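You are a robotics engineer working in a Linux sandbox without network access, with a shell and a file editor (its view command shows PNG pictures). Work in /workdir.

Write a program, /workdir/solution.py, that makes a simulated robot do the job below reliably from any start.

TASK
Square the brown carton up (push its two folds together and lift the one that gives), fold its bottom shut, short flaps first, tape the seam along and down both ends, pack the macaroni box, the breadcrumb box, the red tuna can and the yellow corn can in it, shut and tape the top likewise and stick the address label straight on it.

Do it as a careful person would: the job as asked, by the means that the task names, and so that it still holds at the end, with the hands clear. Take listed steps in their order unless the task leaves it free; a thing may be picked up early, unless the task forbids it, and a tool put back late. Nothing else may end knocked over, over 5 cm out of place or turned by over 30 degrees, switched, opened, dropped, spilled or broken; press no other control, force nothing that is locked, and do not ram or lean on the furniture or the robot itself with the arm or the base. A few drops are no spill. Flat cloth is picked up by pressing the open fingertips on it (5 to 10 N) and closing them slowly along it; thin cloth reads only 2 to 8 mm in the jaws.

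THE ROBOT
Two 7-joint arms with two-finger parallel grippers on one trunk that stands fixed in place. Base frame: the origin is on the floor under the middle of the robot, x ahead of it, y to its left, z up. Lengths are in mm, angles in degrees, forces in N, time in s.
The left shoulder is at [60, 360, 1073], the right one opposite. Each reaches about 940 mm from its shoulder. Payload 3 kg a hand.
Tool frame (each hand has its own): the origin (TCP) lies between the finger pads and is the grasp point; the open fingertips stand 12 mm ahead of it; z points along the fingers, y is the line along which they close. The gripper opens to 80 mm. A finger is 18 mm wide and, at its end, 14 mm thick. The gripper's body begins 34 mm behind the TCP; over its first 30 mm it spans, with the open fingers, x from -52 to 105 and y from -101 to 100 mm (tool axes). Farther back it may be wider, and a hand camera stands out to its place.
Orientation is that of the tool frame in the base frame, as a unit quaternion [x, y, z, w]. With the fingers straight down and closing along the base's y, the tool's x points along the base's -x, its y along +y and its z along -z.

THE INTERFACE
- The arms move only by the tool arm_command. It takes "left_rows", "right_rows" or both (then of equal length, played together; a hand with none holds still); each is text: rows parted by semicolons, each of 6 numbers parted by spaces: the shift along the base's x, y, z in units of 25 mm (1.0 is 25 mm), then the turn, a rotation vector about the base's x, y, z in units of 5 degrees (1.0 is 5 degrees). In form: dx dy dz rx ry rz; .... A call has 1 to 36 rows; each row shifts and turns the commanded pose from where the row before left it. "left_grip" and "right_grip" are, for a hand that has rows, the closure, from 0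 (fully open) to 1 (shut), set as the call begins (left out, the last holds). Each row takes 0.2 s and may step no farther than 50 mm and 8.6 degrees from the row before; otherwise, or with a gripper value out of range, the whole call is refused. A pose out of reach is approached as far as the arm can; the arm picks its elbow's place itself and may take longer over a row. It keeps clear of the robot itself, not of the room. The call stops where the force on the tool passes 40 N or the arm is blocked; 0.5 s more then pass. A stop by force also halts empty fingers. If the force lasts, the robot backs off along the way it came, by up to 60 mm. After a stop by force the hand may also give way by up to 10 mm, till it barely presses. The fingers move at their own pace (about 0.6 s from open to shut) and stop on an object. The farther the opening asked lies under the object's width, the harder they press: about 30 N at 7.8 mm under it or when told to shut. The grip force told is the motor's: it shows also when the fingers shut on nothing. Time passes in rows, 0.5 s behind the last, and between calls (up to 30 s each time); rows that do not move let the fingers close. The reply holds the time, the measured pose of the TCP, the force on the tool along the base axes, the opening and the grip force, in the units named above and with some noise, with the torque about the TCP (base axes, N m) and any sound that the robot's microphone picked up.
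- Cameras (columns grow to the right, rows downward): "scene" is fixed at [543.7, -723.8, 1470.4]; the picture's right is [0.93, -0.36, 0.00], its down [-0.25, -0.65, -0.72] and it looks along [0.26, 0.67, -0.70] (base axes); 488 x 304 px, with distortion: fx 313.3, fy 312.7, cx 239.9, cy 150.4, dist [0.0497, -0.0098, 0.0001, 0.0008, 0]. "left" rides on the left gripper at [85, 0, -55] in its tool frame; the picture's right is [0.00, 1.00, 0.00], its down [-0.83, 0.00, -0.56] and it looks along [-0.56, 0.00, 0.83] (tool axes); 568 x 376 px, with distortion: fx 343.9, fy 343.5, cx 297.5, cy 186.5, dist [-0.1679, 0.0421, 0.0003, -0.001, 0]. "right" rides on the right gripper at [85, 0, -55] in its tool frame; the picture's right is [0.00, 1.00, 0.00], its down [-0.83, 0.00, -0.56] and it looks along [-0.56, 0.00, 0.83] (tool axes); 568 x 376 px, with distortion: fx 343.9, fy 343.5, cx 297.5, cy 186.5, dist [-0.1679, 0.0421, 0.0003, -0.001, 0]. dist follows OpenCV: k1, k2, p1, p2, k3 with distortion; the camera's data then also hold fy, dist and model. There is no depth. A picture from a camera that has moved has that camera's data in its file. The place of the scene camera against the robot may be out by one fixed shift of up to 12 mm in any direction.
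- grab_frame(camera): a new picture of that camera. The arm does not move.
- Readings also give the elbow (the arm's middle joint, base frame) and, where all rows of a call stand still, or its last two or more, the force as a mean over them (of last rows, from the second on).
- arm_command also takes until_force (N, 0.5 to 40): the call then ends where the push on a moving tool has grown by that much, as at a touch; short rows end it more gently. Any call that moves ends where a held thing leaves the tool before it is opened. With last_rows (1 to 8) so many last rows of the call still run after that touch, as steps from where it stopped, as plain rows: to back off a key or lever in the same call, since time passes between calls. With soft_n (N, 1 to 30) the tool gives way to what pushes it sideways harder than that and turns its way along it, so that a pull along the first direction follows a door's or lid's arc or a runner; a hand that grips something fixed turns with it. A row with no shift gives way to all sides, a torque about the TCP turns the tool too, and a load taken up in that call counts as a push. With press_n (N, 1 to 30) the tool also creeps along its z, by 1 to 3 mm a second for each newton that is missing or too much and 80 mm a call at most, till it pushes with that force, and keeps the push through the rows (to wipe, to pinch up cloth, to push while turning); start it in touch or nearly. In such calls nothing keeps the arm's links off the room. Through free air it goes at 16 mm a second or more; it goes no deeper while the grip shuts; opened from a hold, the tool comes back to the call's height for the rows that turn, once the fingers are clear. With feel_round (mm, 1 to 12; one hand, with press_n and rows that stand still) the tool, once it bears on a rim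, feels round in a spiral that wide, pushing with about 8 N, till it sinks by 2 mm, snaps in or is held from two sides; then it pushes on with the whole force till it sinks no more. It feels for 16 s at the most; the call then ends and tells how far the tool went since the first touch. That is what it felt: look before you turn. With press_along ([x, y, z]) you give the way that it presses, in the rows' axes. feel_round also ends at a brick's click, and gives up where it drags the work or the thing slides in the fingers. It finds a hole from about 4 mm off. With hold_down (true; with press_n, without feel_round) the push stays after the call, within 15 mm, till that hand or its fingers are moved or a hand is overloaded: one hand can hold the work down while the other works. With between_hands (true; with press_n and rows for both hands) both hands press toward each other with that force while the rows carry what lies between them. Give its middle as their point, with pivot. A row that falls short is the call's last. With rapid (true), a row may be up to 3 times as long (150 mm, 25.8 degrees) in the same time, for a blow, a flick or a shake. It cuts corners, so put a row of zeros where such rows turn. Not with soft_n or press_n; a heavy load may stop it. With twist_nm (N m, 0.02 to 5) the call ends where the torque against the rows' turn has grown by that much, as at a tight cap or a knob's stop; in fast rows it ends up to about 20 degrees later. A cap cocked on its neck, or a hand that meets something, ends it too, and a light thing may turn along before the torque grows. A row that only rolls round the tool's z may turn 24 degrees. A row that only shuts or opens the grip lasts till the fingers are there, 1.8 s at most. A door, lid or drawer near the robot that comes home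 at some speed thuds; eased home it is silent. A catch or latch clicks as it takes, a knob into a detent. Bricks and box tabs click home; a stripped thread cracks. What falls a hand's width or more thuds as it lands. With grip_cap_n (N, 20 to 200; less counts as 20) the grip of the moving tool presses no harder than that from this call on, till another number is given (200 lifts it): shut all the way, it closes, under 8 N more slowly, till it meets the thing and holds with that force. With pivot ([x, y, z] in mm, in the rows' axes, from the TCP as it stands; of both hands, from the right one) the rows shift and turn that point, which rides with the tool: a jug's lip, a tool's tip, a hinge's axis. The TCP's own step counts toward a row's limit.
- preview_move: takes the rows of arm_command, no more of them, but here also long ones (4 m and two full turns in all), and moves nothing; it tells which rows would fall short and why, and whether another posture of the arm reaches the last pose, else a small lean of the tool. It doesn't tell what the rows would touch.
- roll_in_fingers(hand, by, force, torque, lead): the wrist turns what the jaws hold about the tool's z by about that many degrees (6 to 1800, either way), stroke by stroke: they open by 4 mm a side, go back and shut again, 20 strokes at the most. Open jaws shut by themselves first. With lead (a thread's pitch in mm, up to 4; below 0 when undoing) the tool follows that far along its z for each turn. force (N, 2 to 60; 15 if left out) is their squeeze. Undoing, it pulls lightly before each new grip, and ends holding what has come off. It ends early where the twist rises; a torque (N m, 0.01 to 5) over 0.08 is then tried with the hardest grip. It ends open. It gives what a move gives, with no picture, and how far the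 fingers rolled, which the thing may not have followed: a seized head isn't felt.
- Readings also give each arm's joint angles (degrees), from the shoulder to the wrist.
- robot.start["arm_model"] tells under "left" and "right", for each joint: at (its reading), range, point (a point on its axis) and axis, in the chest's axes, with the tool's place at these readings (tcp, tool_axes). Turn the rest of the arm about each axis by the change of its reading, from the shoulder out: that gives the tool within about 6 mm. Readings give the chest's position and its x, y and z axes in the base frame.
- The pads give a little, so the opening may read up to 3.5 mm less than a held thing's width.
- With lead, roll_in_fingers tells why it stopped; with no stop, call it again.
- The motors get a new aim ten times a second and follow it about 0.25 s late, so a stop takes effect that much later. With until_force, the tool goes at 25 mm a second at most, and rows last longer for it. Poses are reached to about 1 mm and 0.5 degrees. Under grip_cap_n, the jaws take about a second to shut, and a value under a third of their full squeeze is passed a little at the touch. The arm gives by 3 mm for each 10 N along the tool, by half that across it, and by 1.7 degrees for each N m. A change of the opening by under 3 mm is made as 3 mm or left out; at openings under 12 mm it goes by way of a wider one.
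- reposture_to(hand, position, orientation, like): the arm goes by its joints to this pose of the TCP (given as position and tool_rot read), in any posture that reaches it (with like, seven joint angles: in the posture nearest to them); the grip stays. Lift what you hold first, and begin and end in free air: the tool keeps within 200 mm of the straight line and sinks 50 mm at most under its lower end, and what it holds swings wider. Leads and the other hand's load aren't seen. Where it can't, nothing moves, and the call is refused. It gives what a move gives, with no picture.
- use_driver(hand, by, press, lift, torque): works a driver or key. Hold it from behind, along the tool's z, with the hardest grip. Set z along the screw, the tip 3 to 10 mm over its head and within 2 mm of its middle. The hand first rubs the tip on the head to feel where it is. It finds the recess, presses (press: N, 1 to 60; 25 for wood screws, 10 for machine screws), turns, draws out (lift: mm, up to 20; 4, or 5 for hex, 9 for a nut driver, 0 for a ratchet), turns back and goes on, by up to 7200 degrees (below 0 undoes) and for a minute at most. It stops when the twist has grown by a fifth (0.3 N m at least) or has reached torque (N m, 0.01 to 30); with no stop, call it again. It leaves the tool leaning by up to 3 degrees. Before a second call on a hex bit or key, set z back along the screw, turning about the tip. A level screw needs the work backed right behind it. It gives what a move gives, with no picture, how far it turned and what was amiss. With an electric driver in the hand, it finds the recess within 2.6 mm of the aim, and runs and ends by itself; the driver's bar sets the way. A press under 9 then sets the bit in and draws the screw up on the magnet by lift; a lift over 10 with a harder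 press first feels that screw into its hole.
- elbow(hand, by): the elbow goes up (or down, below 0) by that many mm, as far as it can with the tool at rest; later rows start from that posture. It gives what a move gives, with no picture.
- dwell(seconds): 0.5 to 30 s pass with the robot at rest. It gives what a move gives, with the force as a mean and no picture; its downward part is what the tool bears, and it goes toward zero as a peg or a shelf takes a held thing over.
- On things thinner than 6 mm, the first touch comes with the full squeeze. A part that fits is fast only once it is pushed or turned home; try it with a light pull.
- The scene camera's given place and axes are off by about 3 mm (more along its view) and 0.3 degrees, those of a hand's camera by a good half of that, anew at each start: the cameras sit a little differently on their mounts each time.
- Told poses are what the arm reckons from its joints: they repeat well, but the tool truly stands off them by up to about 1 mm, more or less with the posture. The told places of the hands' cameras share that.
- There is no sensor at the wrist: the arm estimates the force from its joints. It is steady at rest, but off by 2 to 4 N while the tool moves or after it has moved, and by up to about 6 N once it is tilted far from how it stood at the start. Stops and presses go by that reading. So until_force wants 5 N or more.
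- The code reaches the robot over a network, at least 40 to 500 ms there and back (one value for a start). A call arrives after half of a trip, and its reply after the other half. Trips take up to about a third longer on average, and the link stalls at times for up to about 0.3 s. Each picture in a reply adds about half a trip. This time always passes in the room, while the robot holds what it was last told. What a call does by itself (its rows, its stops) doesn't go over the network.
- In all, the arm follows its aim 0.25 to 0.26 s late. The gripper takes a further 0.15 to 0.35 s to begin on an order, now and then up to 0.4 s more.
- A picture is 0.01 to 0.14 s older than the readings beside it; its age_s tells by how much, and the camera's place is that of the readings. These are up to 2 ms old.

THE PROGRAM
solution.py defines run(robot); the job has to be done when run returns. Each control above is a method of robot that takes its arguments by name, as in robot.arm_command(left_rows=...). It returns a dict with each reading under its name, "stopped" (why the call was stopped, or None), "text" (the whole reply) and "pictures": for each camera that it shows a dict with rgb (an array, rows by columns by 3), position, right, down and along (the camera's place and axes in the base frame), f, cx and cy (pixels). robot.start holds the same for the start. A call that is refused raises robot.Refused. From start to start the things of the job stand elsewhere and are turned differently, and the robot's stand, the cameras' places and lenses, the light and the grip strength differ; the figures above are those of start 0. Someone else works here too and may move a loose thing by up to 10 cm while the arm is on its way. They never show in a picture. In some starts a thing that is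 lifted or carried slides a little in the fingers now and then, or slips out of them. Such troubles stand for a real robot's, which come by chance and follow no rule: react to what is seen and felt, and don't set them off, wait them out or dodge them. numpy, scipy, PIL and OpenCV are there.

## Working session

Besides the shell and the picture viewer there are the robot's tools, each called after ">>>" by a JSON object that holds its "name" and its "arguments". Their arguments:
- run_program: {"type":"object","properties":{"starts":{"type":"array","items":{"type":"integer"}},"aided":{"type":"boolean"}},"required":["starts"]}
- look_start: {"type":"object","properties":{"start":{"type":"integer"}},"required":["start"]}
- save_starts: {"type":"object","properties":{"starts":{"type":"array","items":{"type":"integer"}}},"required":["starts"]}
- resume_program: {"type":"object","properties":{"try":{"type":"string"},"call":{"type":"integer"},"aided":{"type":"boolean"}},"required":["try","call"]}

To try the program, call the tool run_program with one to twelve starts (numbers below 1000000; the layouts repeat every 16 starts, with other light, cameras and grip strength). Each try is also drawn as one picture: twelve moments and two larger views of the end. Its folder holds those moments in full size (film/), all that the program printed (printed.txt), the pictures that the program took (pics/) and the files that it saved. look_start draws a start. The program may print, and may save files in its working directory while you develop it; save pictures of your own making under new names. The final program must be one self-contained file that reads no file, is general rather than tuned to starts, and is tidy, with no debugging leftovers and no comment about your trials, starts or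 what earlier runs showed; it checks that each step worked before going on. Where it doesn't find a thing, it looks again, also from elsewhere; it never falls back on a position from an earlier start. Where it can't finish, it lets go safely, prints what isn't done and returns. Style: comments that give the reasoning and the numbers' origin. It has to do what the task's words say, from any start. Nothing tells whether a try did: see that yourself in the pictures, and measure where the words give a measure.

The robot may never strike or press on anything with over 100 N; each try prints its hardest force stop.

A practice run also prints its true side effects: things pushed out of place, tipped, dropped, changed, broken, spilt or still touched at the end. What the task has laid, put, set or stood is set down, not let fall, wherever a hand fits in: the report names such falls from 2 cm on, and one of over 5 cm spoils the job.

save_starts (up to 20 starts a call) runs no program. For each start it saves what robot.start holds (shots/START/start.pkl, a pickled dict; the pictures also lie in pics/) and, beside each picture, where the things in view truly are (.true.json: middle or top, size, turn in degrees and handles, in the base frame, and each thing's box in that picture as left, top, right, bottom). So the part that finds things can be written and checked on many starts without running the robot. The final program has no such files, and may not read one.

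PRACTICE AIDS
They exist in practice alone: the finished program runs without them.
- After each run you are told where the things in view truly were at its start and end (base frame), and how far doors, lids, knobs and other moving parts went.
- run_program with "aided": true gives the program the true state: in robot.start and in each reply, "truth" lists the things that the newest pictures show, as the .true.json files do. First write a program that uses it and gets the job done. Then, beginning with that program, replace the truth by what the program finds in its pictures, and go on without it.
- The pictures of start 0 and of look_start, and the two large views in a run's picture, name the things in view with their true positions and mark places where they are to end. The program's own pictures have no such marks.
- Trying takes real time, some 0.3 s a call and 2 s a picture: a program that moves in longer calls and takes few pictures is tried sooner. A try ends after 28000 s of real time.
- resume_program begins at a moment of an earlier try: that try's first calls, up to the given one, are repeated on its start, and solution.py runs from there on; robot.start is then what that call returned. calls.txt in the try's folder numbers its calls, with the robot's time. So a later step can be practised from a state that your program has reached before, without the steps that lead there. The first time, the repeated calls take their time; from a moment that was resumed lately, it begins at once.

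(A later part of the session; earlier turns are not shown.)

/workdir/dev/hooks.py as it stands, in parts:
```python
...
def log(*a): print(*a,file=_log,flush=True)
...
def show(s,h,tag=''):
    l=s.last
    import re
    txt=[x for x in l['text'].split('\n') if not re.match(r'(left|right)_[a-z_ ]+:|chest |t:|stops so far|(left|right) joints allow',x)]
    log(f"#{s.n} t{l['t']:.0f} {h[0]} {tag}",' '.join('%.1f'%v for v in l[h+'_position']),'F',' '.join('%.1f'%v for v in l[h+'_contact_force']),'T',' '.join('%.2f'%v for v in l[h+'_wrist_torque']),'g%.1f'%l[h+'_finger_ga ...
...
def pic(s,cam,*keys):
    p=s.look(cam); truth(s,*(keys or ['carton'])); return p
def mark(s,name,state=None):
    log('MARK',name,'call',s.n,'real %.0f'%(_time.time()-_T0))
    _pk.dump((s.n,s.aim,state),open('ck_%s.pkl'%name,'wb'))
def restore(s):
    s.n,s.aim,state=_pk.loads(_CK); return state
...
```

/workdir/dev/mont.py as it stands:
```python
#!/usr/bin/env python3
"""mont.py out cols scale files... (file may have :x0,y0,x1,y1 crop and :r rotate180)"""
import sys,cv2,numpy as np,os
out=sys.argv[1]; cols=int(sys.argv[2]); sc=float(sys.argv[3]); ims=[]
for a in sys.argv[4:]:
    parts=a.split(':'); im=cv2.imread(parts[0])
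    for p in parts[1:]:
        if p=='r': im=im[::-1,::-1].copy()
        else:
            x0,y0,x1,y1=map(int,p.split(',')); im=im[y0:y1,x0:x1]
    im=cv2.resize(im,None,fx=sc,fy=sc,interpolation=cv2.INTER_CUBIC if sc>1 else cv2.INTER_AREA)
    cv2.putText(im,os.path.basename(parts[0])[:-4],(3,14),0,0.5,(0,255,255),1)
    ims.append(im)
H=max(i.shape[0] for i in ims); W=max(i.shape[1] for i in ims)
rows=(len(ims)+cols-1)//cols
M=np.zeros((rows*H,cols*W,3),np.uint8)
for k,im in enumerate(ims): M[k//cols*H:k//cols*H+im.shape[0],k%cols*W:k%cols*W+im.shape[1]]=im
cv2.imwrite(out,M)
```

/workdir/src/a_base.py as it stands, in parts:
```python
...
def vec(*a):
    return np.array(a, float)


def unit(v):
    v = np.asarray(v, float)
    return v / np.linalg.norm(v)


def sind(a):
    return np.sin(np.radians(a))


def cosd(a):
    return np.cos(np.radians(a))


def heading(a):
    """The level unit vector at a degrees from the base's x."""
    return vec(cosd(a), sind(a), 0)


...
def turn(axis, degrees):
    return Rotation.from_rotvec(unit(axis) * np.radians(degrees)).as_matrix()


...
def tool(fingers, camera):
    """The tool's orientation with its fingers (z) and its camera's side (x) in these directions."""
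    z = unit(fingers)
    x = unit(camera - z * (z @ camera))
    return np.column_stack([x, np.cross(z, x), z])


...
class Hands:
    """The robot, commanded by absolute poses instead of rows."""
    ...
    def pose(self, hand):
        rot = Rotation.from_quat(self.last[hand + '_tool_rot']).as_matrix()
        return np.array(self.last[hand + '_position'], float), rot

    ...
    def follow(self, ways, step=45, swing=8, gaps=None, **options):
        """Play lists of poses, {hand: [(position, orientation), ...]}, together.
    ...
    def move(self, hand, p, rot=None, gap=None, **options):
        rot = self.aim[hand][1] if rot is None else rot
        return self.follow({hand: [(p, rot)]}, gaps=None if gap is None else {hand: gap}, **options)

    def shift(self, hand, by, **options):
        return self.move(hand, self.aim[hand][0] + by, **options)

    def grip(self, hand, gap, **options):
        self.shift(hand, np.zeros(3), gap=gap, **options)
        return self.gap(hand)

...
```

```bash
cd /workdir; d=$(dev/last); cut -c1-250 $d/log.txt; ls $d/pics | grep png
```

```text
#103 t215 r e1.2/0.4 673.8 -124.8 1071.1 F -0.9 -0.4 2.1 T -0.22 -0.12 -0.30 g80.0 q 0 15 14 103 36 57 84 
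#103 t215 l e3.1/0.4 577.5 -47.4 1042.8 F -0.3 0.1 -2.4 T -0.12 -0.46 0.05 g0.0 q 53 12 -22 118 -86 1 93 
#104 t216 r e1.7/0.4 673.0 -124.3 987.6 F -1.4 0.2 1.2 T -0.03 -0.13 -0.31 g80.0 q 1 21 14 107 38 49 78 
#104 t216 l e2.5/0.3 578.2 -46.7 1022.7 F -0.5 0.5 -1.7 T -0.16 -0.22 0.18 g0.0 q 53 15 -22 116 -95 0 104 
#105 t218 r e1.4/0.3 673.4 -124.4 941.7 F -0.2 0.7 3.2 T -0.22 -0.14 -0.12 g80.0 q 1 25 14 108 40 45 75 
#105 t218 l e7.9/0.6 578.1 -47.6 1016.9 F -1.1 0.4 11.6 T -0.19 -0.35 0.14 g0.0 q 52 15 -22 115 -101 0 110 
#106 t221 l e4.7/0.3 578.3 -102.9 992.7 F 1.1 0.8 2.6 T -0.22 -0.31 0.10 g0.0 q 56 23 -22 109 -92 2 106 
#107 pic scene
   TRUTH back W 92@[672, -46, 876]; back b 48; back t 0; brown carton [668, -200, 876] y0 t90; front b -35; front t 0; left W 88@[558, -123, 876]; left b 89; left t -0; right W 88@[782, -123, 876]; right b 89
#108 t223 r e1.0/0.2 673.4 -143.8 1062.3 F -0.8 -0.1 0.6 T -0.24 -0.07 -0.34 g80.0 q 0 15 13 104 36 58 82 
#109 t226 l e9.4/0.7 578.0 -121.4 941.3 F -0.3 -1.7 10.7 T -0.13 -0.40 0.18 g0.0 q 41 28 -2 105 -108 10 118 
#110 pic scene
   TRUTH back W 92@[672, -45, 876]; back b 90; back t 2; brown carton [667, -198, 876] y0 t90; front b -35; front t -0; left W 88@[558, -121, 876]; left b 90; left t -0; right b 90
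#111 t229 l e2.6/0.1 577.7 -122.2 1017.8 F -0.7 -0.4 -3.1 T -0.23 -0.37 0.09 g0.0 q 40 20 -1 109 -85 10 94 
#112 t235 r e1.5/0.3 709.0 -271.2 961.0 F -1.4 0.0 3.2 T -0.53 0.01 -0.54 g29.6 q -22 38 15 96 65 79 48 
#112 t235 l e2.5/0.2 710.5 -37.1 920.4 F 1.3 0.6 -4.7 T -0.46 -0.20 -0.18 g79.8 q -2 50 30 87 73 50 50 
#113 pic scene
   TRUTH back W 92@[670, -54, 876]; back b 46; back t 1; brown carton [665, -208, 876] y0 t90; front b -35; front t 0; left W 88@[556, -130, 876]; left b 85; right W 88@[780, -132, 876]; right b 88
MARK left call 113 real 66
#114 t239 r e1.0/0.3 709.9 -197.7 990.8 F -0.3 -4.3 2.5 T -0.46 -0.07 -0.46 g29.6 q -17 34 19 99 69 74 50 
#114 t239 l  711.0 -35.1 920.5 F 0.4 5.7 -5.0 T -0.55 -0.23 -0.38 g79.9 q -2 50 30 87 72 50 50 
#115 pic scene
   TRUTH back W 91@[670, -54, 876]; back b 44; back t -0; brown carton [666, -207, 886] y0 t94; front b 19; front t 0; left W 89@[556, -130, 881]; left b 85; left t -0; right W 89@[780, -131, 881]; right b 88
#116 t243 r e7.1/0.3 709.5 -152.6 941.2 F -4.0 -2.3 14.6 T -0.30 -0.08 -0.40 g29.8 q -11 37 18 98 67 65 50 
#116 t243 l  711.1 -36.0 920.3 F 0.7 4.8 -5.6 T -0.56 -0.25 -0.20 g79.7 q -2 50 30 87 73 50 50 
#117 pic scene
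   TRUTH back W 91@[670, -52, 876]; back b 44; back t 1; brown carton [668, -206, 876] y0 t90; front b 90; front t 2; left W 89@[557, -129, 876]; left b 90; left t -0; right W 89@[781, -129, 876]; right b 90
#118 t245 l e2.3/0.1 590.3 -111.7 1015.9 F 0.5 1.8 -4.9 T -0.71 -0.16 -0.04 g20.2 q 0 29 39 107 83 39 52 
#119 t249 l e18.4/3.2 590.3 -129.4 954.5 F -1.0 0.6 31.4 T 1.80 -0.14 -0.04 g20.2 q 4 37 37 103 82 33 48 
#120 pic scene
   TRUTH back W 91@[670, -51, 876]; back b 90; back t 1; brown carton [668, -205, 876] y0 t90; front b 90; front t 1; left W 89@[557, -128, 876]; left b 90; left t -0; right W 89@[781, -128, 876]; right b 90
#121 t252 r e1.2/0.2 709.2 -248.2 1021.4 F -1.7 0.5 1.3 T -0.30 -0.16 -0.43 g29.6 q -15 27 13 98 57 72 58 
#121 t252 l  590.5 -129.7 954.6 F -2.4 0.7 33.2 T 1.77 -0.06 0.12 g20.2 q 4 37 37 103 83 33 48 
#122 pic scene
   TRUTH back W 91@[670, -52, 876]; back b 90; back t 1; brown carton [668, -205, 876] y0 t90; front b 79; front t 2; left W 89@[557, -128, 876]; left b 90; left t -0; right W 89@[781, -128, 876]; right b 90
#123 pic left
   TRUTH back W 91@[670, -52, 876]; back b 90; back t 1; brown carton [668, -205, 876] y0 t90; front b 79; front t 2; left W 89@[557, -128, 876]; left b 90; left t -0; right W 89@[781, -128, 876]; right b 90
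MARK hold call 123 real 119
132_scene.png
138_scene.png
141_scene.png
144_scene.png
146_scene.png
148_scene.png
151_scene.png
153_scene.png
154_left.png
```

```bash
cd /workdir; grep -l -i "gun" runs/0*/solution.py; ls runs/00[2-9]*/pics | head -80; ls /tmp/*.png
```

```text
runs/003_start11/solution.py
runs/004_start11/solution.py
runs/010_start11/solution.py
runs/011_start11/solution.py
runs/020_start11/solution.py
runs/002_start0/pics:
000_left.json
000_left.png
000_right.json
000_right.png
000_scene.json
000_scene.png
003_right.json
003_right.png
006_right.json
006_right.png
008_right.json
008_right.png
011_right.json
011_right.png
013_right.json
013_right.png
015_right.json
015_right.png
018_right.json
018_right.png
020_right.json
020_right.png
023_right.json
023_right.png
025_right.json
025_right.png
028_right.json
028_right.png
030_left.json
030_left.png
032_left.json
032_left.png
035_left.json
035_left.png
036_scene.json
036_scene.png

runs/003_start11/pics:
000_left.json
000_left.png
000_right.json
000_right.png
000_scene.json
000_scene.png
004_left.json
004_left.png
006_left.json
006_left.png
010_left.json
010_left.png
013_left.json
013_left.png
018_right.json
018_right.png
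020_right.json
020_right.png
023_right.json
023_right.png
024_scene.json
024_scene.png

runs/004_start11/pics:
000_left.json
000_left.png
000_right.json
000_right.png
000_scene.json
000_scene.png
003_right.json
003_right.png
010_right.json
010_right.png
013_right.json
013_right.png
016_left.json
016_left.png
018_left.json
018_left.png
020_left.json
/tmp/a.png
/tmp/all_right.png
/tmp/all_scene.png
/tmp/b.png
/tmp/m.png
/tmp/s0_left.png
/tmp/s0_right.png
/tmp/s0_scene.png
```

```bash
cd /workdir; python3 dev/mont.py /tmp/m.png 3 0.85 runs/003_start11/pics/018_right.png runs/003_start11/pics/020_right.png runs/003_start11/pics/023_right.png runs/004_start11/pics/003_right.png runs/004_start11/pics/010_right.png runs/004_start11/pics/013_right.png
```

```text
(no output)
```

View /tmp/m.png

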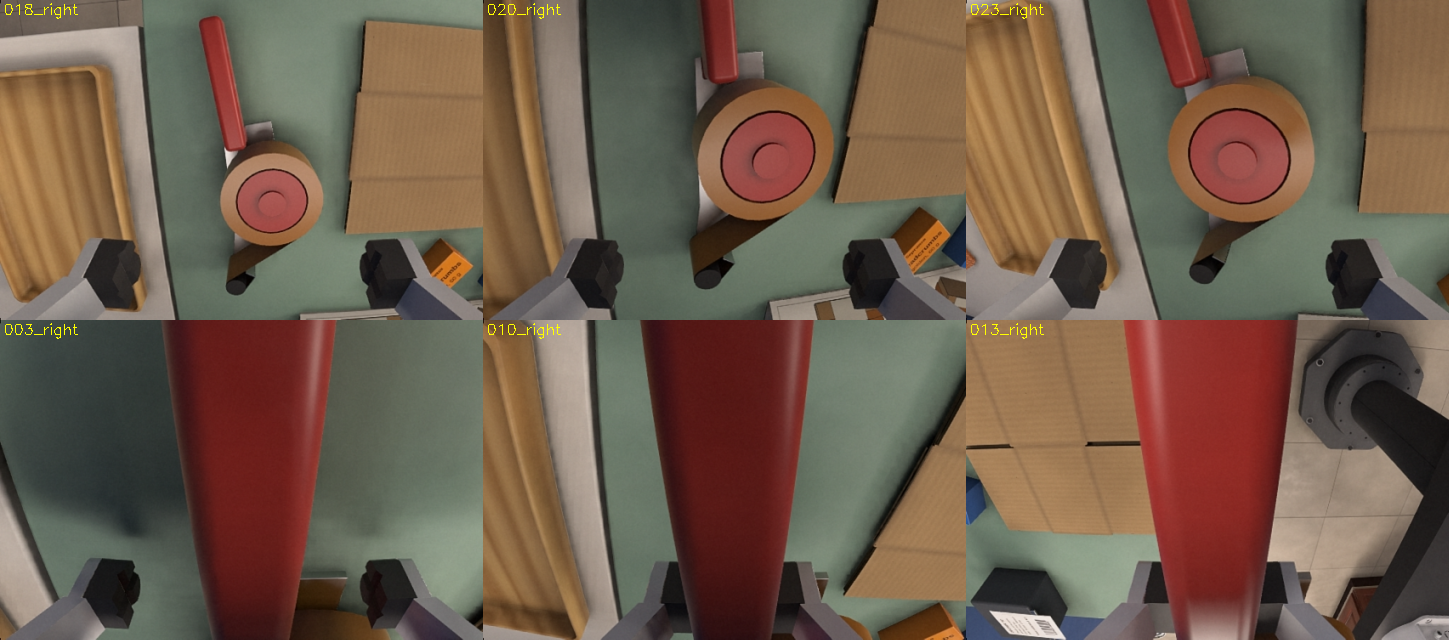

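```bash
cd /workdir; cat > dev/g2.py <<'EOF'
DOWN=tool(-Z,-X)
SIDE={L:1,R:-1}
def side_tool(h,pitch): return tool(vec(0,-SIDE[h]*cosd(pitch),-sind(pitch)),Z)
def edge(p,rot,side): return p-12*rot[:,2]-9*side*rot[:,0],rot
def run(robot):
    b=Hands(robot); restore(b)
    c=vec(669,-129,927)
    def at(h,x,l,w): return c+vec(x,SIDE[h]*l,w)
    def face(a,r,off=3.5): return 75-r*sind(a)+off*cosd(a), r*cosd(a)+off*sind(a)
    def S(h,x,l,w,p,az=0): return edge(at(h,x,l,w),turn(Z,az)@side_tool(h,p),-1)
    def push(h,x,a,r,p,off=3.5):
        return edge(at(h,x,*face(a,r+18,off)),side_tool(h,p),1) if a<p else S(h,x,*face(a,r,off),p)
    b.follow({R:[push(R,70,-45,52,15,15)]},gaps={R:0})
    b.follow({R:[push(R,70,a,52,np.interp(a,[40,80],[15,36])) for a in range(-45,96,5)]},step=10); show(b,L); pic(b,'scene','carton')
    # left finger of a diagonal pair comes down the left flap
    def D(a,w=0):
        l,h=face(a,55); return S(L,-70,l-20*1,h+w,40,40)
    b.follow({L:[S(L,40,120,-20,15),S(L,-70,120,90,40),D(40,40)]},gaps={L:62})
    b.follow({L:[D(a) for a in range(40,91,5)]+[D(90,-7)]},step=8); pic(b,'scene','carton')
    b.follow({R:[S(R,70,26,30,36),S(R,70,120,80,30)]},step=20); show(b,L); pic(b,'scene','carton'); pic(b,L)
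    mark(b,'hold')
    gx=heading(10); Hd=vec(658,-530,779)+gx*48; rg=tool(-Z,-gx)
    b.follow({R:[(Hd+Z*200,rg),(Hd,rg)]},gaps={R:60}); b.grip(R,0)
    b.move(R,Hd+Z*200,rg,step=25)
    def gun(x,z,beta):
        rot=tool(Y,vec(-cosd(beta),0,sind(beta))); return c+vec(x,0,z)-rot@vec(-188,-34,0),rot
    b.follow({R:[(vec(700,-400,1100),rg),gun(150,60,70),gun(150,40,80),gun(140,-60,86)]})
    mark(b,'gun')
    b.follow({R:[gun(115,-60,86)]},until_force=6,step=3); pic(b,R,'carton')
    p,rot=b.pose(R); x=(p+rot@vec(-188,-34,0)-c)[0]; log('roller x',x)
    b.follow({R:[gun(x-3,-60,86)]},step=3); show(b,L)
    b.follow({R:[gun(x-3,-30,86)]},step=6); show(b,L)
    b.follow({R:[gun(x-3,0,86)]},step=6); show(b,L)
    b.follow({R:[gun(x-12+9*cosd(a),3+9*sind(a),86) for a in (30,60,90)]},step=6); show(b,L)
    b.follow({R:[gun(70,11,80)]},step=8); show(b,L); pic(b,'scene','carton'); pic(b,L)
    mark(b,'half')
EOF
dev/b g2.py 21 left
```

```text
021_start11 MARK left call 113 real 66
```

>>> {"name": "resume_program", "arguments": {"try": "021_start11", "call": 113, "aided": true}}

```text
start 11: the program ran to its end; ended at 278 s after 22 calls; force stops 0; side effects: kit carton back bottom is still touched; kit carton front bottom is still touched; kit tape gun is still touched; picture: runs/022_start11/film.png
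truly, at the start (base frame, mm): brown carton middle [723.0, -125.0, 752.0], turned -90.0 degrees; macaroni box middle [917.0, -98.0, 770.0], turned 162.0 degrees; brown carton inside top [678.0, -125.0, 828.0], turned -90.0 degrees; breadcrumb box middle [922.0, -239.0, 767.0], turned 145.0 degrees; red tuna can middle [578.0, 109.0, 769.0], turned 2.0 degrees; yellow corn can middle [645.0, 199.0, 771.0], turned 38.0 degrees; address label middle [848.0, 145.0, 825.0], turned -90.0 degrees; brown carton back bottom flap middle [634.0, -275.0, 761.0], turned to 0.0 degrees (shut 90.0, open 0.0); brown carton back wall middle [723.0, -275.0, 761.0], turned to 178.0 degrees (shut 90.0, open 0.0); brown carton front bottom flap middle [634.0, -125.0, 752.0], turned to 0.0 degrees (shut 90.0, open 0.0); brown carton left bottom flap middle [638.0, -90.0, 758.0], turned to 0.0 degrees (shut 90.0, open 0.0); brown carton back top flap middle [812.0, -275.0, 761.0], turned to 0.0 degrees (shut 90.0, open 0.0); brown carton left wall middle [723.0, -90.0, 758.0], turned to 2.0 degrees (shut 90.0, open 0.0); red tape gun middle [747.0, -496.0, 779.0], turned 10.0 degrees; brown carton front top flap middle [812.0, -125.0, 752.0], turned to 0.0 degrees (shut 90.0, open 0.0); label feeder middle [874.0, 145.0, 787.0], turned -90.0 degrees
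truly, at the end (base frame, mm): brown carton middle [666.0, -206.0, 876.0], turned 0.0 degrees; macaroni box middle [917.0, -98.0, 770.0], turned 162.0 degrees; brown carton inside top [666.0, -129.0, 921.0], turned 0.0 degrees; red tuna can middle [578.0, 109.0, 769.0], turned 2.0 degrees; yellow corn can middle [645.0, 199.0, 771.0], turned 38.0 degrees; address label middle [848.0, 145.0, 825.0], turned -90.0 degrees; brown carton left bottom flap middle [594.0, -130.0, 923.0], turned to 90.0 degrees (shut 90.0, open 0.0); red tape gun middle [765.0, -127.0, 1089.0], turned 1.0 degrees; brown carton left wall middle [556.0, -129.0, 876.0], turned to 88.3 degrees (shut 90.0, open 0.0); brown carton front bottom flap middle [666.0, -168.0, 927.0], turned to 90.3 degrees (shut 90.0, open 0.0); brown carton back bottom flap middle [670.0, -90.0, 927.0], turned to 90.3 degrees (shut 90.0, open 0.0); brown carton right bottom flap middle [741.0, -128.0, 923.0], turned to 90.0 degrees (shut 90.0, open 0.0); brown carton right top flap middle [780.0, -129.0, 791.0], turned to -0.0 degrees (shut 90.0, open 0.0); label feeder middle [874.0, 145.0, 787.0], turned -90.0 degrees
truly, parts that move: brown carton back bottom flap turns from 90 (shut) to 0 (open) degrees: 0 at the start, 0 to 90.3 on the way, 90.3 at the end; brown carton back wall turns from 90 (shut) to 0 (open) degrees: 178 at the start, 91.5 to 178 on the way, 91.7 at the end; brown carton front bottom flap turns from 90 (shut) to 0 (open) degrees: 0 at the start, -34.8 to 90.3 on the way, 90.3 at the end; brown carton left bottom flap turns from 90 (shut) to 0 (open) degrees: 0 at the start, 0 to 90 on the way, 90 at the end; brown carton back top flap turns from 90 (shut) to 0 (open) degrees: 0 at the start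, 0 to 2.3 on the way, 1.9 at the end; brown carton left wall turns from 90 (shut) to 0 (open) degrees: 2 at the start, 2 to 88.5 on the way, 88.3 at the end; brown carton front top flap turns from 90 (shut) to 0 (open) degrees: 0 at the start, -0.3 to 1.4 on the way, 1.4 at the end; brown carton right bottom flap turns from 90 (shut) to 0 (open) degrees: 77.1 at the start, 77.1 to 90 on the way, 90 at the end
```

```bash
cd /workdir; d=$(dev/last); cut -c1-250 $d/log.txt; ls $d/pics | grep png
```

```text
#114 t237 r e1.5/0.3 737.9 -277.1 960.7 F -1.7 -0.5 3.5 T -0.69 -0.06 -0.49 g0.0 q -21 42 15 88 64 81 51 
#115 t243 r e3.2/0.5 738.1 -155.7 943.3 F -0.3 -2.5 6.6 T -0.27 -0.04 -0.17 g0.0 q -5 37 14 92 55 59 61 
#115 t243 l  711.2 -35.8 920.5 F 0.5 4.2 -5.5 T -0.66 -0.26 -0.10 g79.9 q -2 50 30 87 73 50 50 
#116 pic scene
   TRUTH back W 92@[670, -52, 876]; back b 44; back t 2; brown carton [667, -206, 876] y0 t90; front b 90; front t 1; left W 88@[557, -129, 876]; left b 90; left t -0; right W 88@[780, -128, 876]; right b 90
#117 t247 l e2.4/0.2 598.8 -105.0 1027.0 F 0.5 -0.4 -4.5 T -0.33 -0.36 0.10 g61.9 q 23 23 26 110 67 -5 103 
#118 t251 l e5.3/0.4 597.8 -128.1 943.0 F -1.6 1.3 2.1 T -0.28 -0.51 0.23 g61.9 q 6 45 53 105 59 -24 93 
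#119 pic scene
   TRUTH back W 92@[670, -52, 876]; back b 90; back t 2; brown carton [666, -205, 876] y0 t90; front b 90; front t 1; left W 88@[557, -129, 876]; left b 90; left t -0; right W 88@[780, -128, 876]; right b 90
#120 t253 r e2.2/0.3 737.4 -253.5 1020.2 F -1.4 -0.5 1.4 T -0.27 -0.03 -0.42 g0.0 q -14 32 12 91 56 74 60 
#120 t253 l  598.1 -128.5 943.4 F -1.3 0.8 3.7 T -0.35 -0.44 0.15 g61.9 q 6 46 53 105 59 -24 93 
#121 pic scene
   TRUTH back W 92@[670, -52, 876]; back b 89; back t 2; brown carton [666, -206, 876] y0 t90; front b 89; front t 1; left W 88@[556, -129, 876]; left b 90; left t -0; right b 90
#122 pic left
   TRUTH back W 92@[670, -52, 876]; back b 89; back t 2; brown carton [666, -206, 876] y0 t90; front b 89; front t 1; left W 88@[556, -129, 876]; left b 90; left t -0; right b 90
MARK hold call 122 real 100
#123 t258 r e1.1/0.4 705.3 -520.6 779.1 F 0.1 -1.5 0.5 T 0.19 0.00 -0.12 g60.4 q -16 44 3 98 -3 37 -21 
#124 t260 r e0.9/0.3 705.1 -520.8 779.0 F 1.1 -1.8 0.5 T 0.23 0.21 -0.17 g21.8 q -16 44 3 98 -3 37 -21 
#125 t262 r e1.1/1.0 704.7 -521.8 978.1 F 0.6 -1.5 -4.0 T -0.08 0.40 -0.10 g21.8 q -17 25 3 96 -2 58 -22 
#126 t267 r e1.8/0.6 830.4 -127.6 1057.8 F -2.6 -0.1 -0.7 T -0.54 0.20 -0.65 g21.8 q -10 58 24 59 72 79 61 
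MARK gun call 126 real 140
#127 t270 r e1.7/2.0 806.4 -128.7 1056.4 F 3.2 0.8 -1.7 T -0.45 -0.67 -0.65 g21.8 q -13 52 25 70 74 77 55 
#128 pic right
   TRUTH back W 92@[670, -52, 876]; back b 90; brown carton [666, -206, 876] y0 t90; front b 90; left W 88@[556, -129, 876]; left b 90; left t -0; right W 88@[780, -128, 876]; right b 90
roller x 123.30353113687943
#129 t271 r e1.8/0.8 810.5 -127.7 1055.7 F 0.7 -0.2 -2.0 T -0.57 -0.23 -0.57 g21.8 q -12 53 25 68 73 78 57 
#129 t271 l  597.9 -128.6 943.2 F -1.4 0.3 3.0 T -0.36 -0.44 0.08 g61.9 q 6 45 53 105 59 -24 93 
#130 t272 r e1.8/0.6 810.6 -127.3 1086.5 F -0.1 -0.3 -1.6 T -0.45 -0.19 -0.72 g21.8 q -12 51 25 67 73 78 60 
#130 t272 l  598.0 -128.6 943.2 F -0.5 -0.2 2.7 T -0.38 -0.43 0.10 g61.9 q 6 45 53 105 59 -24 93 
#131 t274 r e1.2/0.6 810.6 -128.0 1116.5 F 0.0 -0.7 -1.6 T -0.45 -0.12 -0.76 g21.8 q -13 49 25 67 74 78 62 
#131 t274 l  598.1 -128.6 943.2 F -0.8 0.2 2.9 T -0.37 -0.43 0.06 g61.9 q 6 46 53 105 59 -24 93 
#132 t276 r e1.7/0.3 801.8 -127.5 1129.1 F -1.2 -0.7 -0.6 T -0.48 -0.07 -0.62 g21.8 q -14 46 26 70 74 78 62 
#132 t276 l  598.1 -128.6 943.0 F -0.3 0.3 2.2 T -0.40 -0.41 0.11 g61.9 q 5 46 53 105 59 -24 93 
#133 t278 r e2.8/0.8 739.3 -127.1 1131.0 F -1.4 -0.1 6.8 T -0.52 -0.11 -0.60 g21.8 q -19 34 28 89 79 78 49 heard: rip
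#133 t278 l  598.1 -128.4 942.8 F 0.0 -0.1 1.3 T -0.39 -0.42 0.13 g61.9 q 6 46 53 105 59 -24 93 heard: rip
#134 pic scene
   TRUTH back b 90; brown carton [666, -206, 876] y0 t90; front b 90; left W 88@[556, -129, 876]; left b 90; right W 88@[780, -128, 876]; right b 90; right t -0
#135 pic left
   TRUTH back b 90; brown carton [666, -206, 876] y0 t90; front b 90; left W 88@[556, -129, 876]; left b 90; right W 88@[780, -128, 876]; right b 90; right t -0
MARK half call 135 real 180
146_scene.png
149_scene.png
152_scene.png
154_scene.png
155_left.png
162_right.png
168_scene.png
169_left.png
```

```bash
cd /workdir; d=$(dev/last); python3 dev/mont.py /tmp/m.png 2 1.3 $d/pics/155_left.png $d/pics/162_right.png $d/pics/168_scene.png $d/pics/169_left.png
```

```text
(no output)
```

View /tmp/m.png

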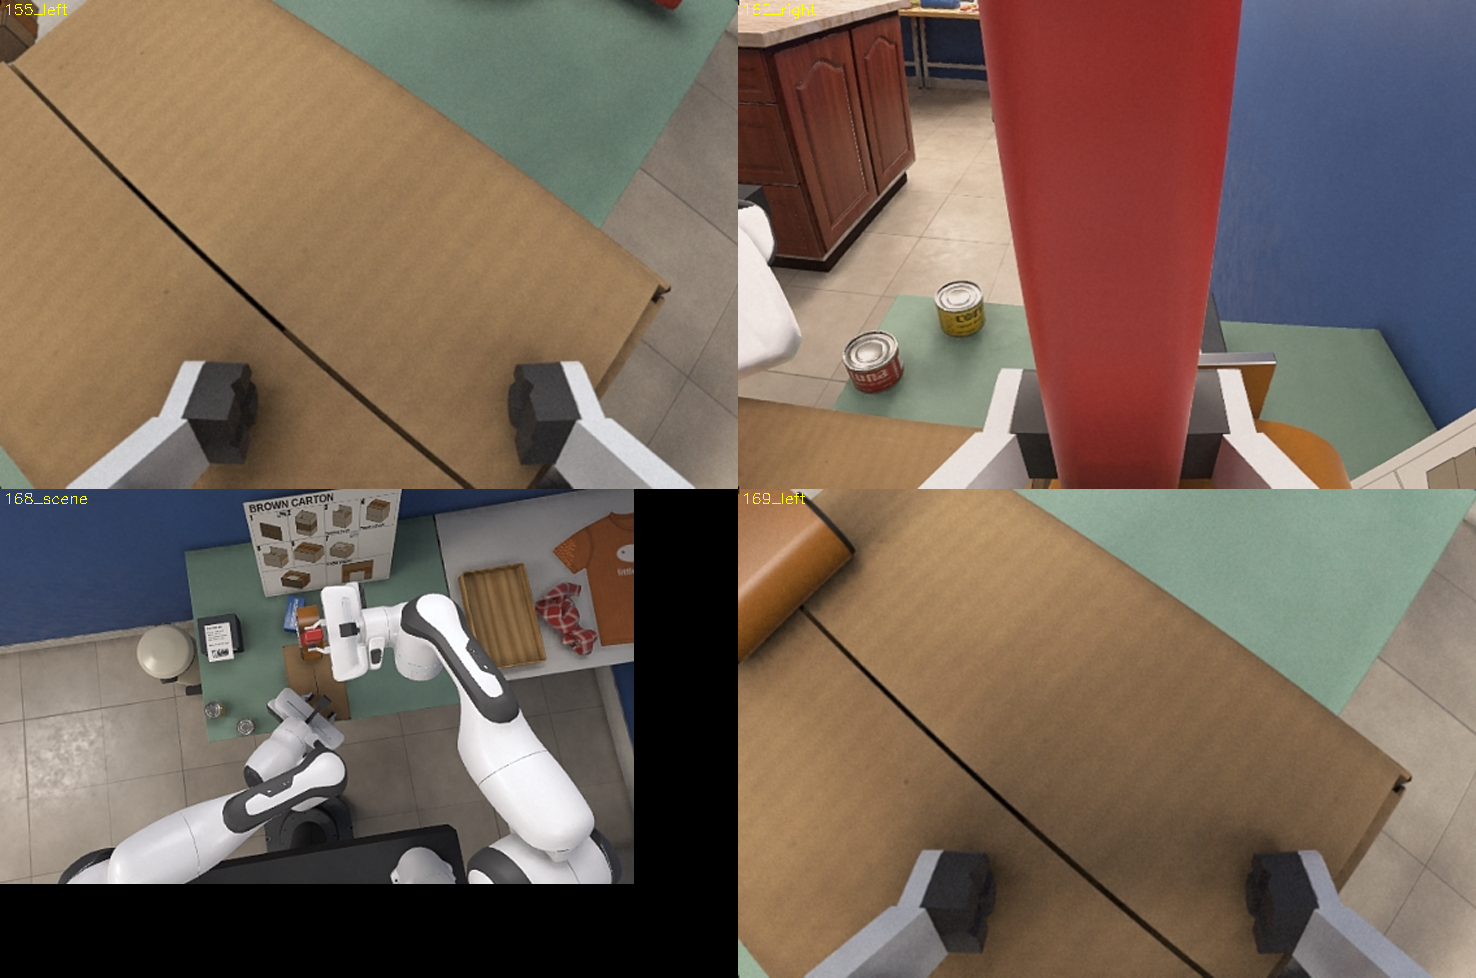

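```bash
cd /workdir; cat > dev/g3.py <<'EOF'
DOWN=tool(-Z,-X)
SIDE={L:1,R:-1}
def side_tool(h,pitch): return tool(vec(0,-SIDE[h]*cosd(pitch),-sind(pitch)),Z)
def edge(p,rot,side): return p-12*rot[:,2]-9*side*rot[:,0],rot
def run(robot):
    b=Hands(robot); restore(b)
    c=vec(668,-129,927)
    def at(h,x,l,w): return c+vec(x,SIDE[h]*l,w)
    def S(h,x,l,w,p,az=0): return edge(at(h,x,l,w),turn(Z,az)@side_tool(h,p),-1)
    def gun(x,z,beta):
        rot=tool(Y,vec(-cosd(beta),0,sind(beta))); return c+vec(x,0,z)-rot@vec(-188,-34,0),rot
    def go(pts,**k): b.follow({R:[gun(*p) for p in pts]},**k); show(b,L)
    b.shift(L,-Z*5)
    go([(125,-60,86),(113,-60,86)],step=4); pic(b,R,'carton')
    go([(113,-30,86)],step=6)
    go([(113,3,86)],step=6)
    go([(110+3*cosd(a),3+8*sind(a),86) for a in (30,60,90)],step=4)
    go([(70,10.5,80)],step=8)
    b.follow({L:[S(L,-70,0,30,40,40),S(L,-50,60,30,22,0),S(L,-10,55,20,22)]},gaps={L:80})
    b.follow({L:[S(L,-10,55,-6,22)]},step=6); pic(b,L,'carton')
    mark(b,'half')
    go([(-20,10.5,70)],step=10)
    go([(-110,10,50)],step=10); pic(b,L,'carton')
    go([(-110-7*sind(a),3+7*cosd(a),np.interp(a,[0,90],[50,35])) for a in (30,60,90)],step=4,swing=4)
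    go([(-118,-30,25)],step=6)
    go([(-118,-70,25)],step=6); pic(b,'scene','carton')
    mark(b,'down')
    for be in (35,45,55,65):
        go([(-118,-70,be)],swing=3)
    go([(-150,-75,65)],step=6); pic(b,'scene','carton')
    go([(-180,-60,50),(-180,100,50)]);
    b.follow({L:[S(L,-10,100,80,22)]})
    def view(h,eye,at,up):
        a=unit(at-eye); d=unit(-up+a*(a@up)); z=0.83*a-0.56*d; x=-0.56*a-0.83*d; rot=tool(z,x)
        return eye-rot@vec(85,0,-55),rot
    b.follow({R:[(vec(600,-450,1100),gun(0,0,50)[1])]})
    b.follow({L:[view(L,c+vec(0,40,260),c,-Y)]}); pic(b,L,'carton')
    b.follow({L:[view(L,c+vec(-220,100,80),c+vec(-110,0,-30),Z)]}); pic(b,L,'carton')
    b.follow({L:[view(L,c+vec(0,140,200),c,Z),view(L,c+vec(190,160,60),c+vec(110,0,-30),Z)]}); pic(b,L,'carton')
EOF
dev/b g3.py 22 gun
```

```text
022_start11 MARK gun call 126 real 140
```

>>> {"name": "resume_program", "arguments": {"try": "022_start11", "call": 126, "aided": true}}

```text
start 11: the program ran to its end; ended at 322 s after 32 calls; force stops 1, the hardest at 41 N; side effects: kit tape gun is still touched; picture: runs/023_start11/film.png
truly, at the start (base frame, mm): brown carton middle [723.0, -125.0, 752.0], turned -90.0 degrees; macaroni box middle [917.0, -98.0, 770.0], turned 162.0 degrees; brown carton inside top [678.0, -125.0, 828.0], turned -90.0 degrees; breadcrumb box middle [922.0, -239.0, 767.0], turned 145.0 degrees; red tuna can middle [578.0, 109.0, 769.0], turned 2.0 degrees; yellow corn can middle [645.0, 199.0, 771.0], turned 38.0 degrees; address label middle [848.0, 145.0, 825.0], turned -90.0 degrees; brown carton back bottom flap middle [634.0, -275.0, 761.0], turned to 0.0 degrees (shut 90.0, open 0.0); brown carton back wall middle [723.0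, -275.0, 761.0], turned to 178.0 degrees (shut 90.0, open 0.0); brown carton front bottom flap middle [634.0, -125.0, 752.0], turned to 0.0 degrees (shut 90.0, open 0.0); brown carton left bottom flap middle [638.0, -90.0, 758.0], turned to 0.0 degrees (shut 90.0, open 0.0); brown carton back top flap middle [812.0, -275.0, 761.0], turned to 0.0 degrees (shut 90.0, open 0.0); brown carton left wall middle [723.0, -90.0, 758.0], turned to 2.0 degrees (shut 90.0, open 0.0); red tape gun middle [747.0, -496.0, 779.0], turned 10.0 degrees; brown carton front top flap middle [812.0, -125.0, 752.0], turned to 0.0 degrees (shut 90.0, open 0.0); label feeder middle [874.0, 145.0, 787.0], turned -90.0 degrees
truly, at the end (base frame, mm): brown carton middle [749.0, -171.0, 876.0], turned 19.0 degrees; macaroni box middle [917.0, -98.0, 770.0], turned 162.0 degrees; brown carton inside top [724.0, -98.0, 921.0], turned 19.0 degrees; breadcrumb box middle [922.0, -239.0, 767.0], turned 145.0 degrees; red tuna can middle [578.0, 109.0, 769.0], turned 2.0 degrees; yellow corn can middle [645.0, 199.0, 771.0], turned 38.0 degrees; address label middle [848.0, 145.0, 825.0], turned -90.0 degrees; brown carton right bottom flap middle [796.0, -73.0, 923.0], turned to 90.0 degrees (shut 90.0, open 0.0); red tape gun middle [638.0, -451.0, 1083.0], turned -3.0 degrees; brown carton back bottom flap middle [716.0, -60.0, 927.0], turned to 90.3 degrees (shut 90.0, open 0.0); brown carton back wall middle [704.0, -24.0, 876.0], turned to 91.7 degrees (shut 90.0, open 0.0); brown carton right wall middle [832.0, -61.0, 876.0], turned to 88.3 degrees (shut 90.0, open 0.0); brown carton front bottom flap middle [737.0, -135.0, 927.0], turned to 90.3 degrees (shut 90.0, open 0.0); brown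 carton left bottom flap middle [657.0, -122.0, 923.0], turned to 90.0 degrees (shut 90.0, open 0.0); brown carton back top flap middle [704.0, -24.0, 788.0], turned to 0.4 degrees (shut 90.0, open 0.0); brown carton left wall middle [620.0, -133.0, 876.0], turned to 88.3 degrees (shut 90.0, open 0.0)
truly, parts that move: brown carton back bottom flap turns from 90 (shut) to 0 (open) degrees: 0 at the start, 0 to 90.3 on the way, 90.3 at the end; brown carton back wall turns from 90 (shut) to 0 (open) degrees: 178 at the start, 91.6 to 178 on the way, 91.7 at the end; brown carton front bottom flap turns from 90 (shut) to 0 (open) degrees: 0 at the start, -34.8 to 90.3 on the way, 90.3 at the end; brown carton left bottom flap turns from 90 (shut) to 0 (open) degrees: 0 at the start, 0 to 90.3 on the way, 90 at the end; brown carton back top flap turns from 90 (shut) to 0 (open) degrees: 0 at the start, 0 to 2.3 on the way, 0.4 at the end; brown carton left wall turns from 90 (shut) to 0 (open) degrees: 2 at the start, 2 to 88.4 on the way, 88.3 at the end; brown carton front top flap turns from 90 (shut) to 0 (open) degrees: 0 at the start, 0 to 1.6 on the way, 1.2 at the end; brown carton right bottom flap turns from 90 (shut) to 0 (open) degrees: 88 at the start, 88 to 90 on the way, 90 at the end
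```

```bash
cd /workdir; d=$(dev/last); cut -c1-220 $d/log.txt; ls $d/pics | grep png
```

```text
#127 t268 l e10.0/0.6 598.3 -128.7 942.7 F 0.2 -0.2 9.9 T -0.45 -0.39 0.05 g61.9 q 5 46 53 105 58 -24 94 
#128 t270 r e2.3/2.6 804.1 -128.9 1057.0 F 5.1 1.0 -1.6 T -0.38 -0.97 -0.62 g21.8 q -13 51 25 71 74 77 54 
#128 t270 l  598.2 -128.6 942.6 F -0.2 -0.3 10.0 T -0.46 -0.41 0.04 g61.9 q 5 46 54 105 58 -24 94 
#129 pic right
   TRUTH back W 92@[670, -52, 876]; back b 90; brown carton [666, -206, 876] y0 t90; front b 90; front t 1; left W 88@[556, -129, 876]; left b 90; left t -0; right W 88@[780, -129, 877]; right b 90
#130 t272 r e1.6/2.5 803.4 -129.1 1086.6 F 3.6 -0.7 -2.5 T -0.60 -1.07 -0.80 g22.0 q -13 49 25 71 74 77 57 heard: rip
#130 t272 l  597.8 -128.6 942.7 F -1.2 0.1 10.2 T -0.43 -0.42 0.11 g61.9 q 5 46 54 105 58 -24 94 heard: rip
#131 t274 r e2.3/1.7 803.2 -127.8 1121.3 F 0.9 -0.8 0.6 T -0.34 -0.57 -0.83 g22.0 q -14 46 26 70 74 78 60 heard: rip
#131 t274 l  598.1 -128.5 942.6 F -0.2 0.4 10.3 T -0.51 -0.33 0.09 g61.9 q 5 46 54 105 58 -24 94 heard: rip
#132 t275 r e1.5/1.1 799.5 -127.7 1127.8 F -0.2 -0.2 0.7 T -0.34 -0.23 -0.85 g22.0 q -14 45 26 71 75 78 61 
#132 t275 l  598.1 -128.5 942.6 F -0.1 0.2 10.0 T -0.51 -0.33 0.11 g61.9 q 5 46 54 105 58 -24 94 
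#133 t277 r e2.9/0.7 738.2 -127.5 1131.0 F -0.7 -0.3 7.6 T -0.51 -0.12 -0.57 g21.8 q -19 33 28 90 79 78 49 heard: rip
#133 t277 l  598.1 -128.4 942.6 F 0.8 -0.1 9.6 T -0.53 -0.33 0.13 g61.9 q 5 46 54 105 58 -24 94 heard: rip
#134 t280 l e2.6/0.3 659.1 -67.8 961.6 F 0.3 0.0 -3.2 T -0.29 -0.12 -0.08 g79.9 q -24 59 66 102 33 23 73 
#135 t281 l e7.6/0.2 659.2 -67.6 941.2 F 0.2 2.5 9.9 T -0.49 -0.06 -0.02 g79.9 q -23 62 65 101 33 22 71 
#136 pic left
   TRUTH back W 92@[670, -52, 876]; back b 90; back t 2; brown carton [666, -205, 876] y0 t90; front b 90; front t 1; left b 90; right W 88@[780, -128, 876]; right b 90
MARK half call 136 real 134
#137 t285 r e2.0/0.7 615.5 -127.9 1127.5 F -1.4 -0.1 5.4 T -0.45 -0.16 -0.53 g21.8 q -26 12 31 118 88 82 29 heard: rip, rip, rip
#137 t285 l  659.2 -68.0 941.2 F 0.9 1.5 9.9 T -0.51 -0.09 -0.06 g79.9 q -23 62 65 101 33 22 71 heard: rip, rip, rip
#138 t288 r e1.4/0.9 463.4 -127.8 1103.5 F -1.9 0.1 2.3 T -0.56 -0.14 -0.61 g21.8 q -26 -11 29 147 95 92 1 heard: rip, rip, rip
#138 t288 l  659.2 -68.0 941.2 F 0.5 0.7 9.6 T -0.52 -0.07 0.04 g79.9 q -23 62 65 101 33 22 71 heard: rip, rip, rip
#139 pic left
   TRUTH back W 92@[670, -52, 876]; back b 90; brown carton [666, -206, 876] y0 t90; front b 90; front t 2; left W 88@[556, -129, 876]; left b 90; right W 88@[780, -128, 876]; right b 90
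#140 t293 r e4.2/1.5 415.0 -127.0 1069.1 F -8.2 0.2 11.1 T -0.81 -0.38 -0.66 g21.8 q -26 -15 30 156 96 94 -19 
#140 t293 l  659.2 -67.9 941.2 F 0.1 2.3 10.6 T -0.53 -0.05 -0.01 g79.9 q -23 62 65 101 34 22 71 
#141 t296 r e5.6/2.6 390.4 -126.6 1010.9 F -15.9 0.0 13.1 T -0.38 -1.30 -0.46 g24.7 q -26 -6 31 159 95 91 -40 
#141 t296 l  660.7 -67.0 941.0 F 4.5 2.9 8.2 T -0.73 -0.05 0.02 g79.6 q -23 62 65 101 34 22 71 
#142 t298 r e5.6/3.8 390.7 -126.6 971.1 F -16.2 -0.6 13.2 T -0.46 -1.82 -0.62 g29.8 q -26 2 31 157 93 87 -48 
#142 t298 l  660.8 -67.1 941.0 F 4.7 2.5 8.5 T -0.73 -0.04 0.01 g79.6 q -23 62 65 101 34 22 71 
#143 pic scene
   TRUTH back W 92@[680, -45, 876]; back b 90; brown carton [696, -198, 876] y7 t90; front b 90; front t 1; left W 88@[577, -136, 876]; left b 90; right W 88@[799, -107, 876]; right b 90
MARK down call 143 real 182
#144 t299 r e6.8/4.3 412.4 -127.1 998.4 F -16.2 -2.8 18.0 T -0.51 -2.13 -0.98 g30.1 q -26 0 31 155 94 88 -34 
#144 t299 l  661.4 -66.2 941.1 F 5.6 2.1 6.8 T -0.62 0.01 -0.04 g79.3 q -23 62 65 101 34 22 71 
#145 t301 r e9.3/5.8 438.0 -127.1 1022.5 F -20.4 -3.5 26.8 T -0.59 -2.86 -1.01 g30.2 q -26 -1 30 151 94 88 -21 
#145 t301 l  661.4 -66.0 941.1 F 6.2 1.5 7.2 T -0.67 0.06 -0.06 g79.3 q -23 62 65 101 34 22 71 
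#146 t302 r e15.9/12.0 454.2 -127.6 1031.4 F -1.6 0.0 -2.0 T -0.53 0.30 -0.61 g22.0 q -26 -1 30 149 94 88 -15 stopped in row 3 (right hand): the force on the tool passed its limit at 41 N (the readings are from after the
#146 t302 l  664.0 -66.0 941.5 F 2.5 0.0 -2.3 T -0.73 -0.17 -0.09 g79.8 q -23 62 65 101 34 22 71 stopped in row 3 (right hand): the force on the tool passed its limit at 41 N (the readings are from after the stop); the c
#147 t304 r e1.4/0.4 501.4 -128.4 1043.0 F -2.7 -0.3 -1.2 T -0.60 0.11 -0.65 g21.8 q -25 4 29 140 91 86 10 
#147 t304 l  663.4 -65.4 941.1 F 1.6 1.5 -2.1 T -0.76 -0.13 -0.16 g79.9 q -23 62 65 101 34 22 71 
#148 t306 r e1.5/0.7 469.6 -128.7 1038.2 F -2.9 -0.4 -1.5 T -0.39 0.22 -0.64 g21.8 q -25 0 29 146 93 88 8 heard: snap
#148 t306 l  663.4 -65.4 941.1 F 2.0 1.0 -2.7 T -0.76 -0.15 -0.15 g79.9 q -23 62 65 101 34 22 71 heard: snap
#149 pic scene
   TRUTH back W 92@[704, -25, 876]; back b 90; brown carton [750, -171, 876] y19 t90; front b 90; left W 88@[621, -134, 876]; left b 90; right W 88@[833, -62, 876]; right b 90
#150 t308 r e2.0/0.8 393.4 -128.6 1194.8 F -2.4 -0.2 -2.1 T -0.50 0.19 -0.69 g21.8 q -21 -36 22 156 99 100 19 
#150 t308 l  663.4 -65.4 941.1 F 1.1 1.8 -2.2 T -0.83 -0.12 -0.18 g79.9 q -23 62 65 101 34 22 71 
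#151 t309 l e1.8/0.3 656.6 -21.5 1018.7 F 1.0 0.6 -3.5 T -0.55 -0.30 -0.08 g79.9 q -33 51 69 107 36 28 75 
#152 t312 r e1.7/0.8 600.2 -449.5 1101.6 F -1.9 0.1 -1.9 T -0.50 0.19 -0.61 g21.8 q -40 24 9 103 66 112 9 
#153 t314 l e1.7/0.2 666.6 -63.5 1088.1 F 0.6 0.7 -2.5 T -0.29 -0.08 0.00 g79.9 q -10 33 49 92 18 43 107 
#154 pic left
   TRUTH back W 92@[704, -24, 876]; back b 90; brown carton [749, -171, 876] y19 t90; front b 90; left W 88@[620, -133, 876]; left b 90; left t -0; right W 88@[832, -61, 876]; right b 90
#155 t317 l e50.8/13.9 523.5 -62.5 953.9 F 1.0 0.6 -5.6 T -0.61 -0.48 -0.09 g79.9 q 28 15 11 131 164 45 2 left hand out of reach, approached as far as the arm can: row 8 (row 8: joint 5 at its end (1 is at the shoulder);
#156 pic left
   TRUTH back W 92@[704, -24, 876]; back b 90; brown carton [749, -171, 876] y19 t90; front b 90; left W 88@[620, -133, 876]; left b 90; left t -0; right W 88@[832, -61, 876]; right b 90
#157 t321 l e69.7/13.4 772.8 -21.2 950.7 F 3.0 1.7 -4.7 T -0.54 -0.15 -0.34 g79.9 q 10 80 9 30 77 91 71 left hand out of reach, approached as far as the arm can: row 9 (row 9: the arm is stretched; short by 30.0 mm and 6
#158 pic left
   TRUTH back W 92@[704, -24, 876]; back b 90; back t 0; brown carton [749, -171, 876] y19 t90; front b 90; left W 88@[620, -133, 876]; left b 90; right W 88@[832, -61, 876]; right b 90
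166_right.png
173_left.png
177_left.png
182_scene.png
188_scene.png
193_left.png
195_left.png
197_left.png
```

```bash
cd /workdir; d=$(dev/last); python3 dev/mont.py /tmp/m.png 3 0.9 $d/pics/173_left.png $d/pics/177_left.png $d/pics/182_scene.png $d/pics/193_left.png $d/pics/195_left.png $d/pics/197_left.png
```

```text
(no output)
```

View /tmp/m.png

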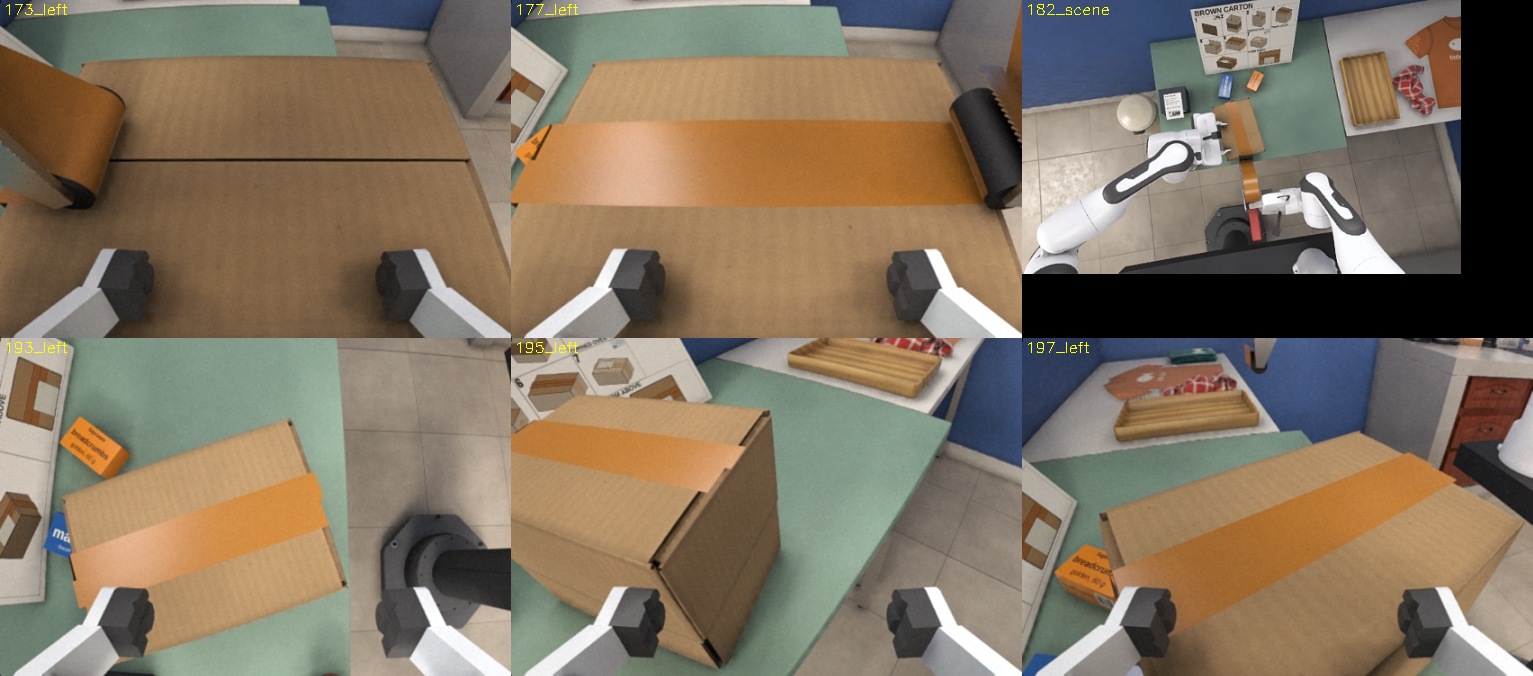

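```bash
cd /workdir; python3 - <<'EOF'
s=open('dev/g3.py').read()
a=s.index("    b.shift(L,-Z*5)"); e=s.index("    go([(-20,10.5,70)]")
s=s[:a]+s[e:]
a=s.index("    go([(-110,10,50)]"); e=s.index("    go([(-180,-60,50)")
s=s[:a]+'''    go([(-106,11,50)],step=10)
    go([(-112-11*sind(a),2+11*cosd(a),np.interp(a,[0,90],[50,35])) for a in (20,45,70,90)],step=4,swing=4)
    go([(-123,-8,30),(-121,-15,25)],step=4)
    go([(-120,-40,25)],step=6)
    go([(-120,-70,25)],step=6); pic(b,'scene','carton')
    mark(b,'down')
    for be in (35,45,55,65,75):
        go([(-122,-70,be)],swing=3)
    go([(-150,-75,75)],step=6); pic(b,'scene','carton')
'''+s[e:]
s=s.replace("view(L,c+vec(-220,100,80),c+vec(-110,0,-30),Z)","view(L,c+vec(-230,140,100),c+vec(-110,0,-30),Z)")
s=s[:s.index("    b.follow({L:[view(L,c+vec(0,140,200)")]
open('dev/g4.py','w').write(s)
EOF
dev/b g4.py 23 half
```

```text
023_start11 MARK half call 136 real 134
```

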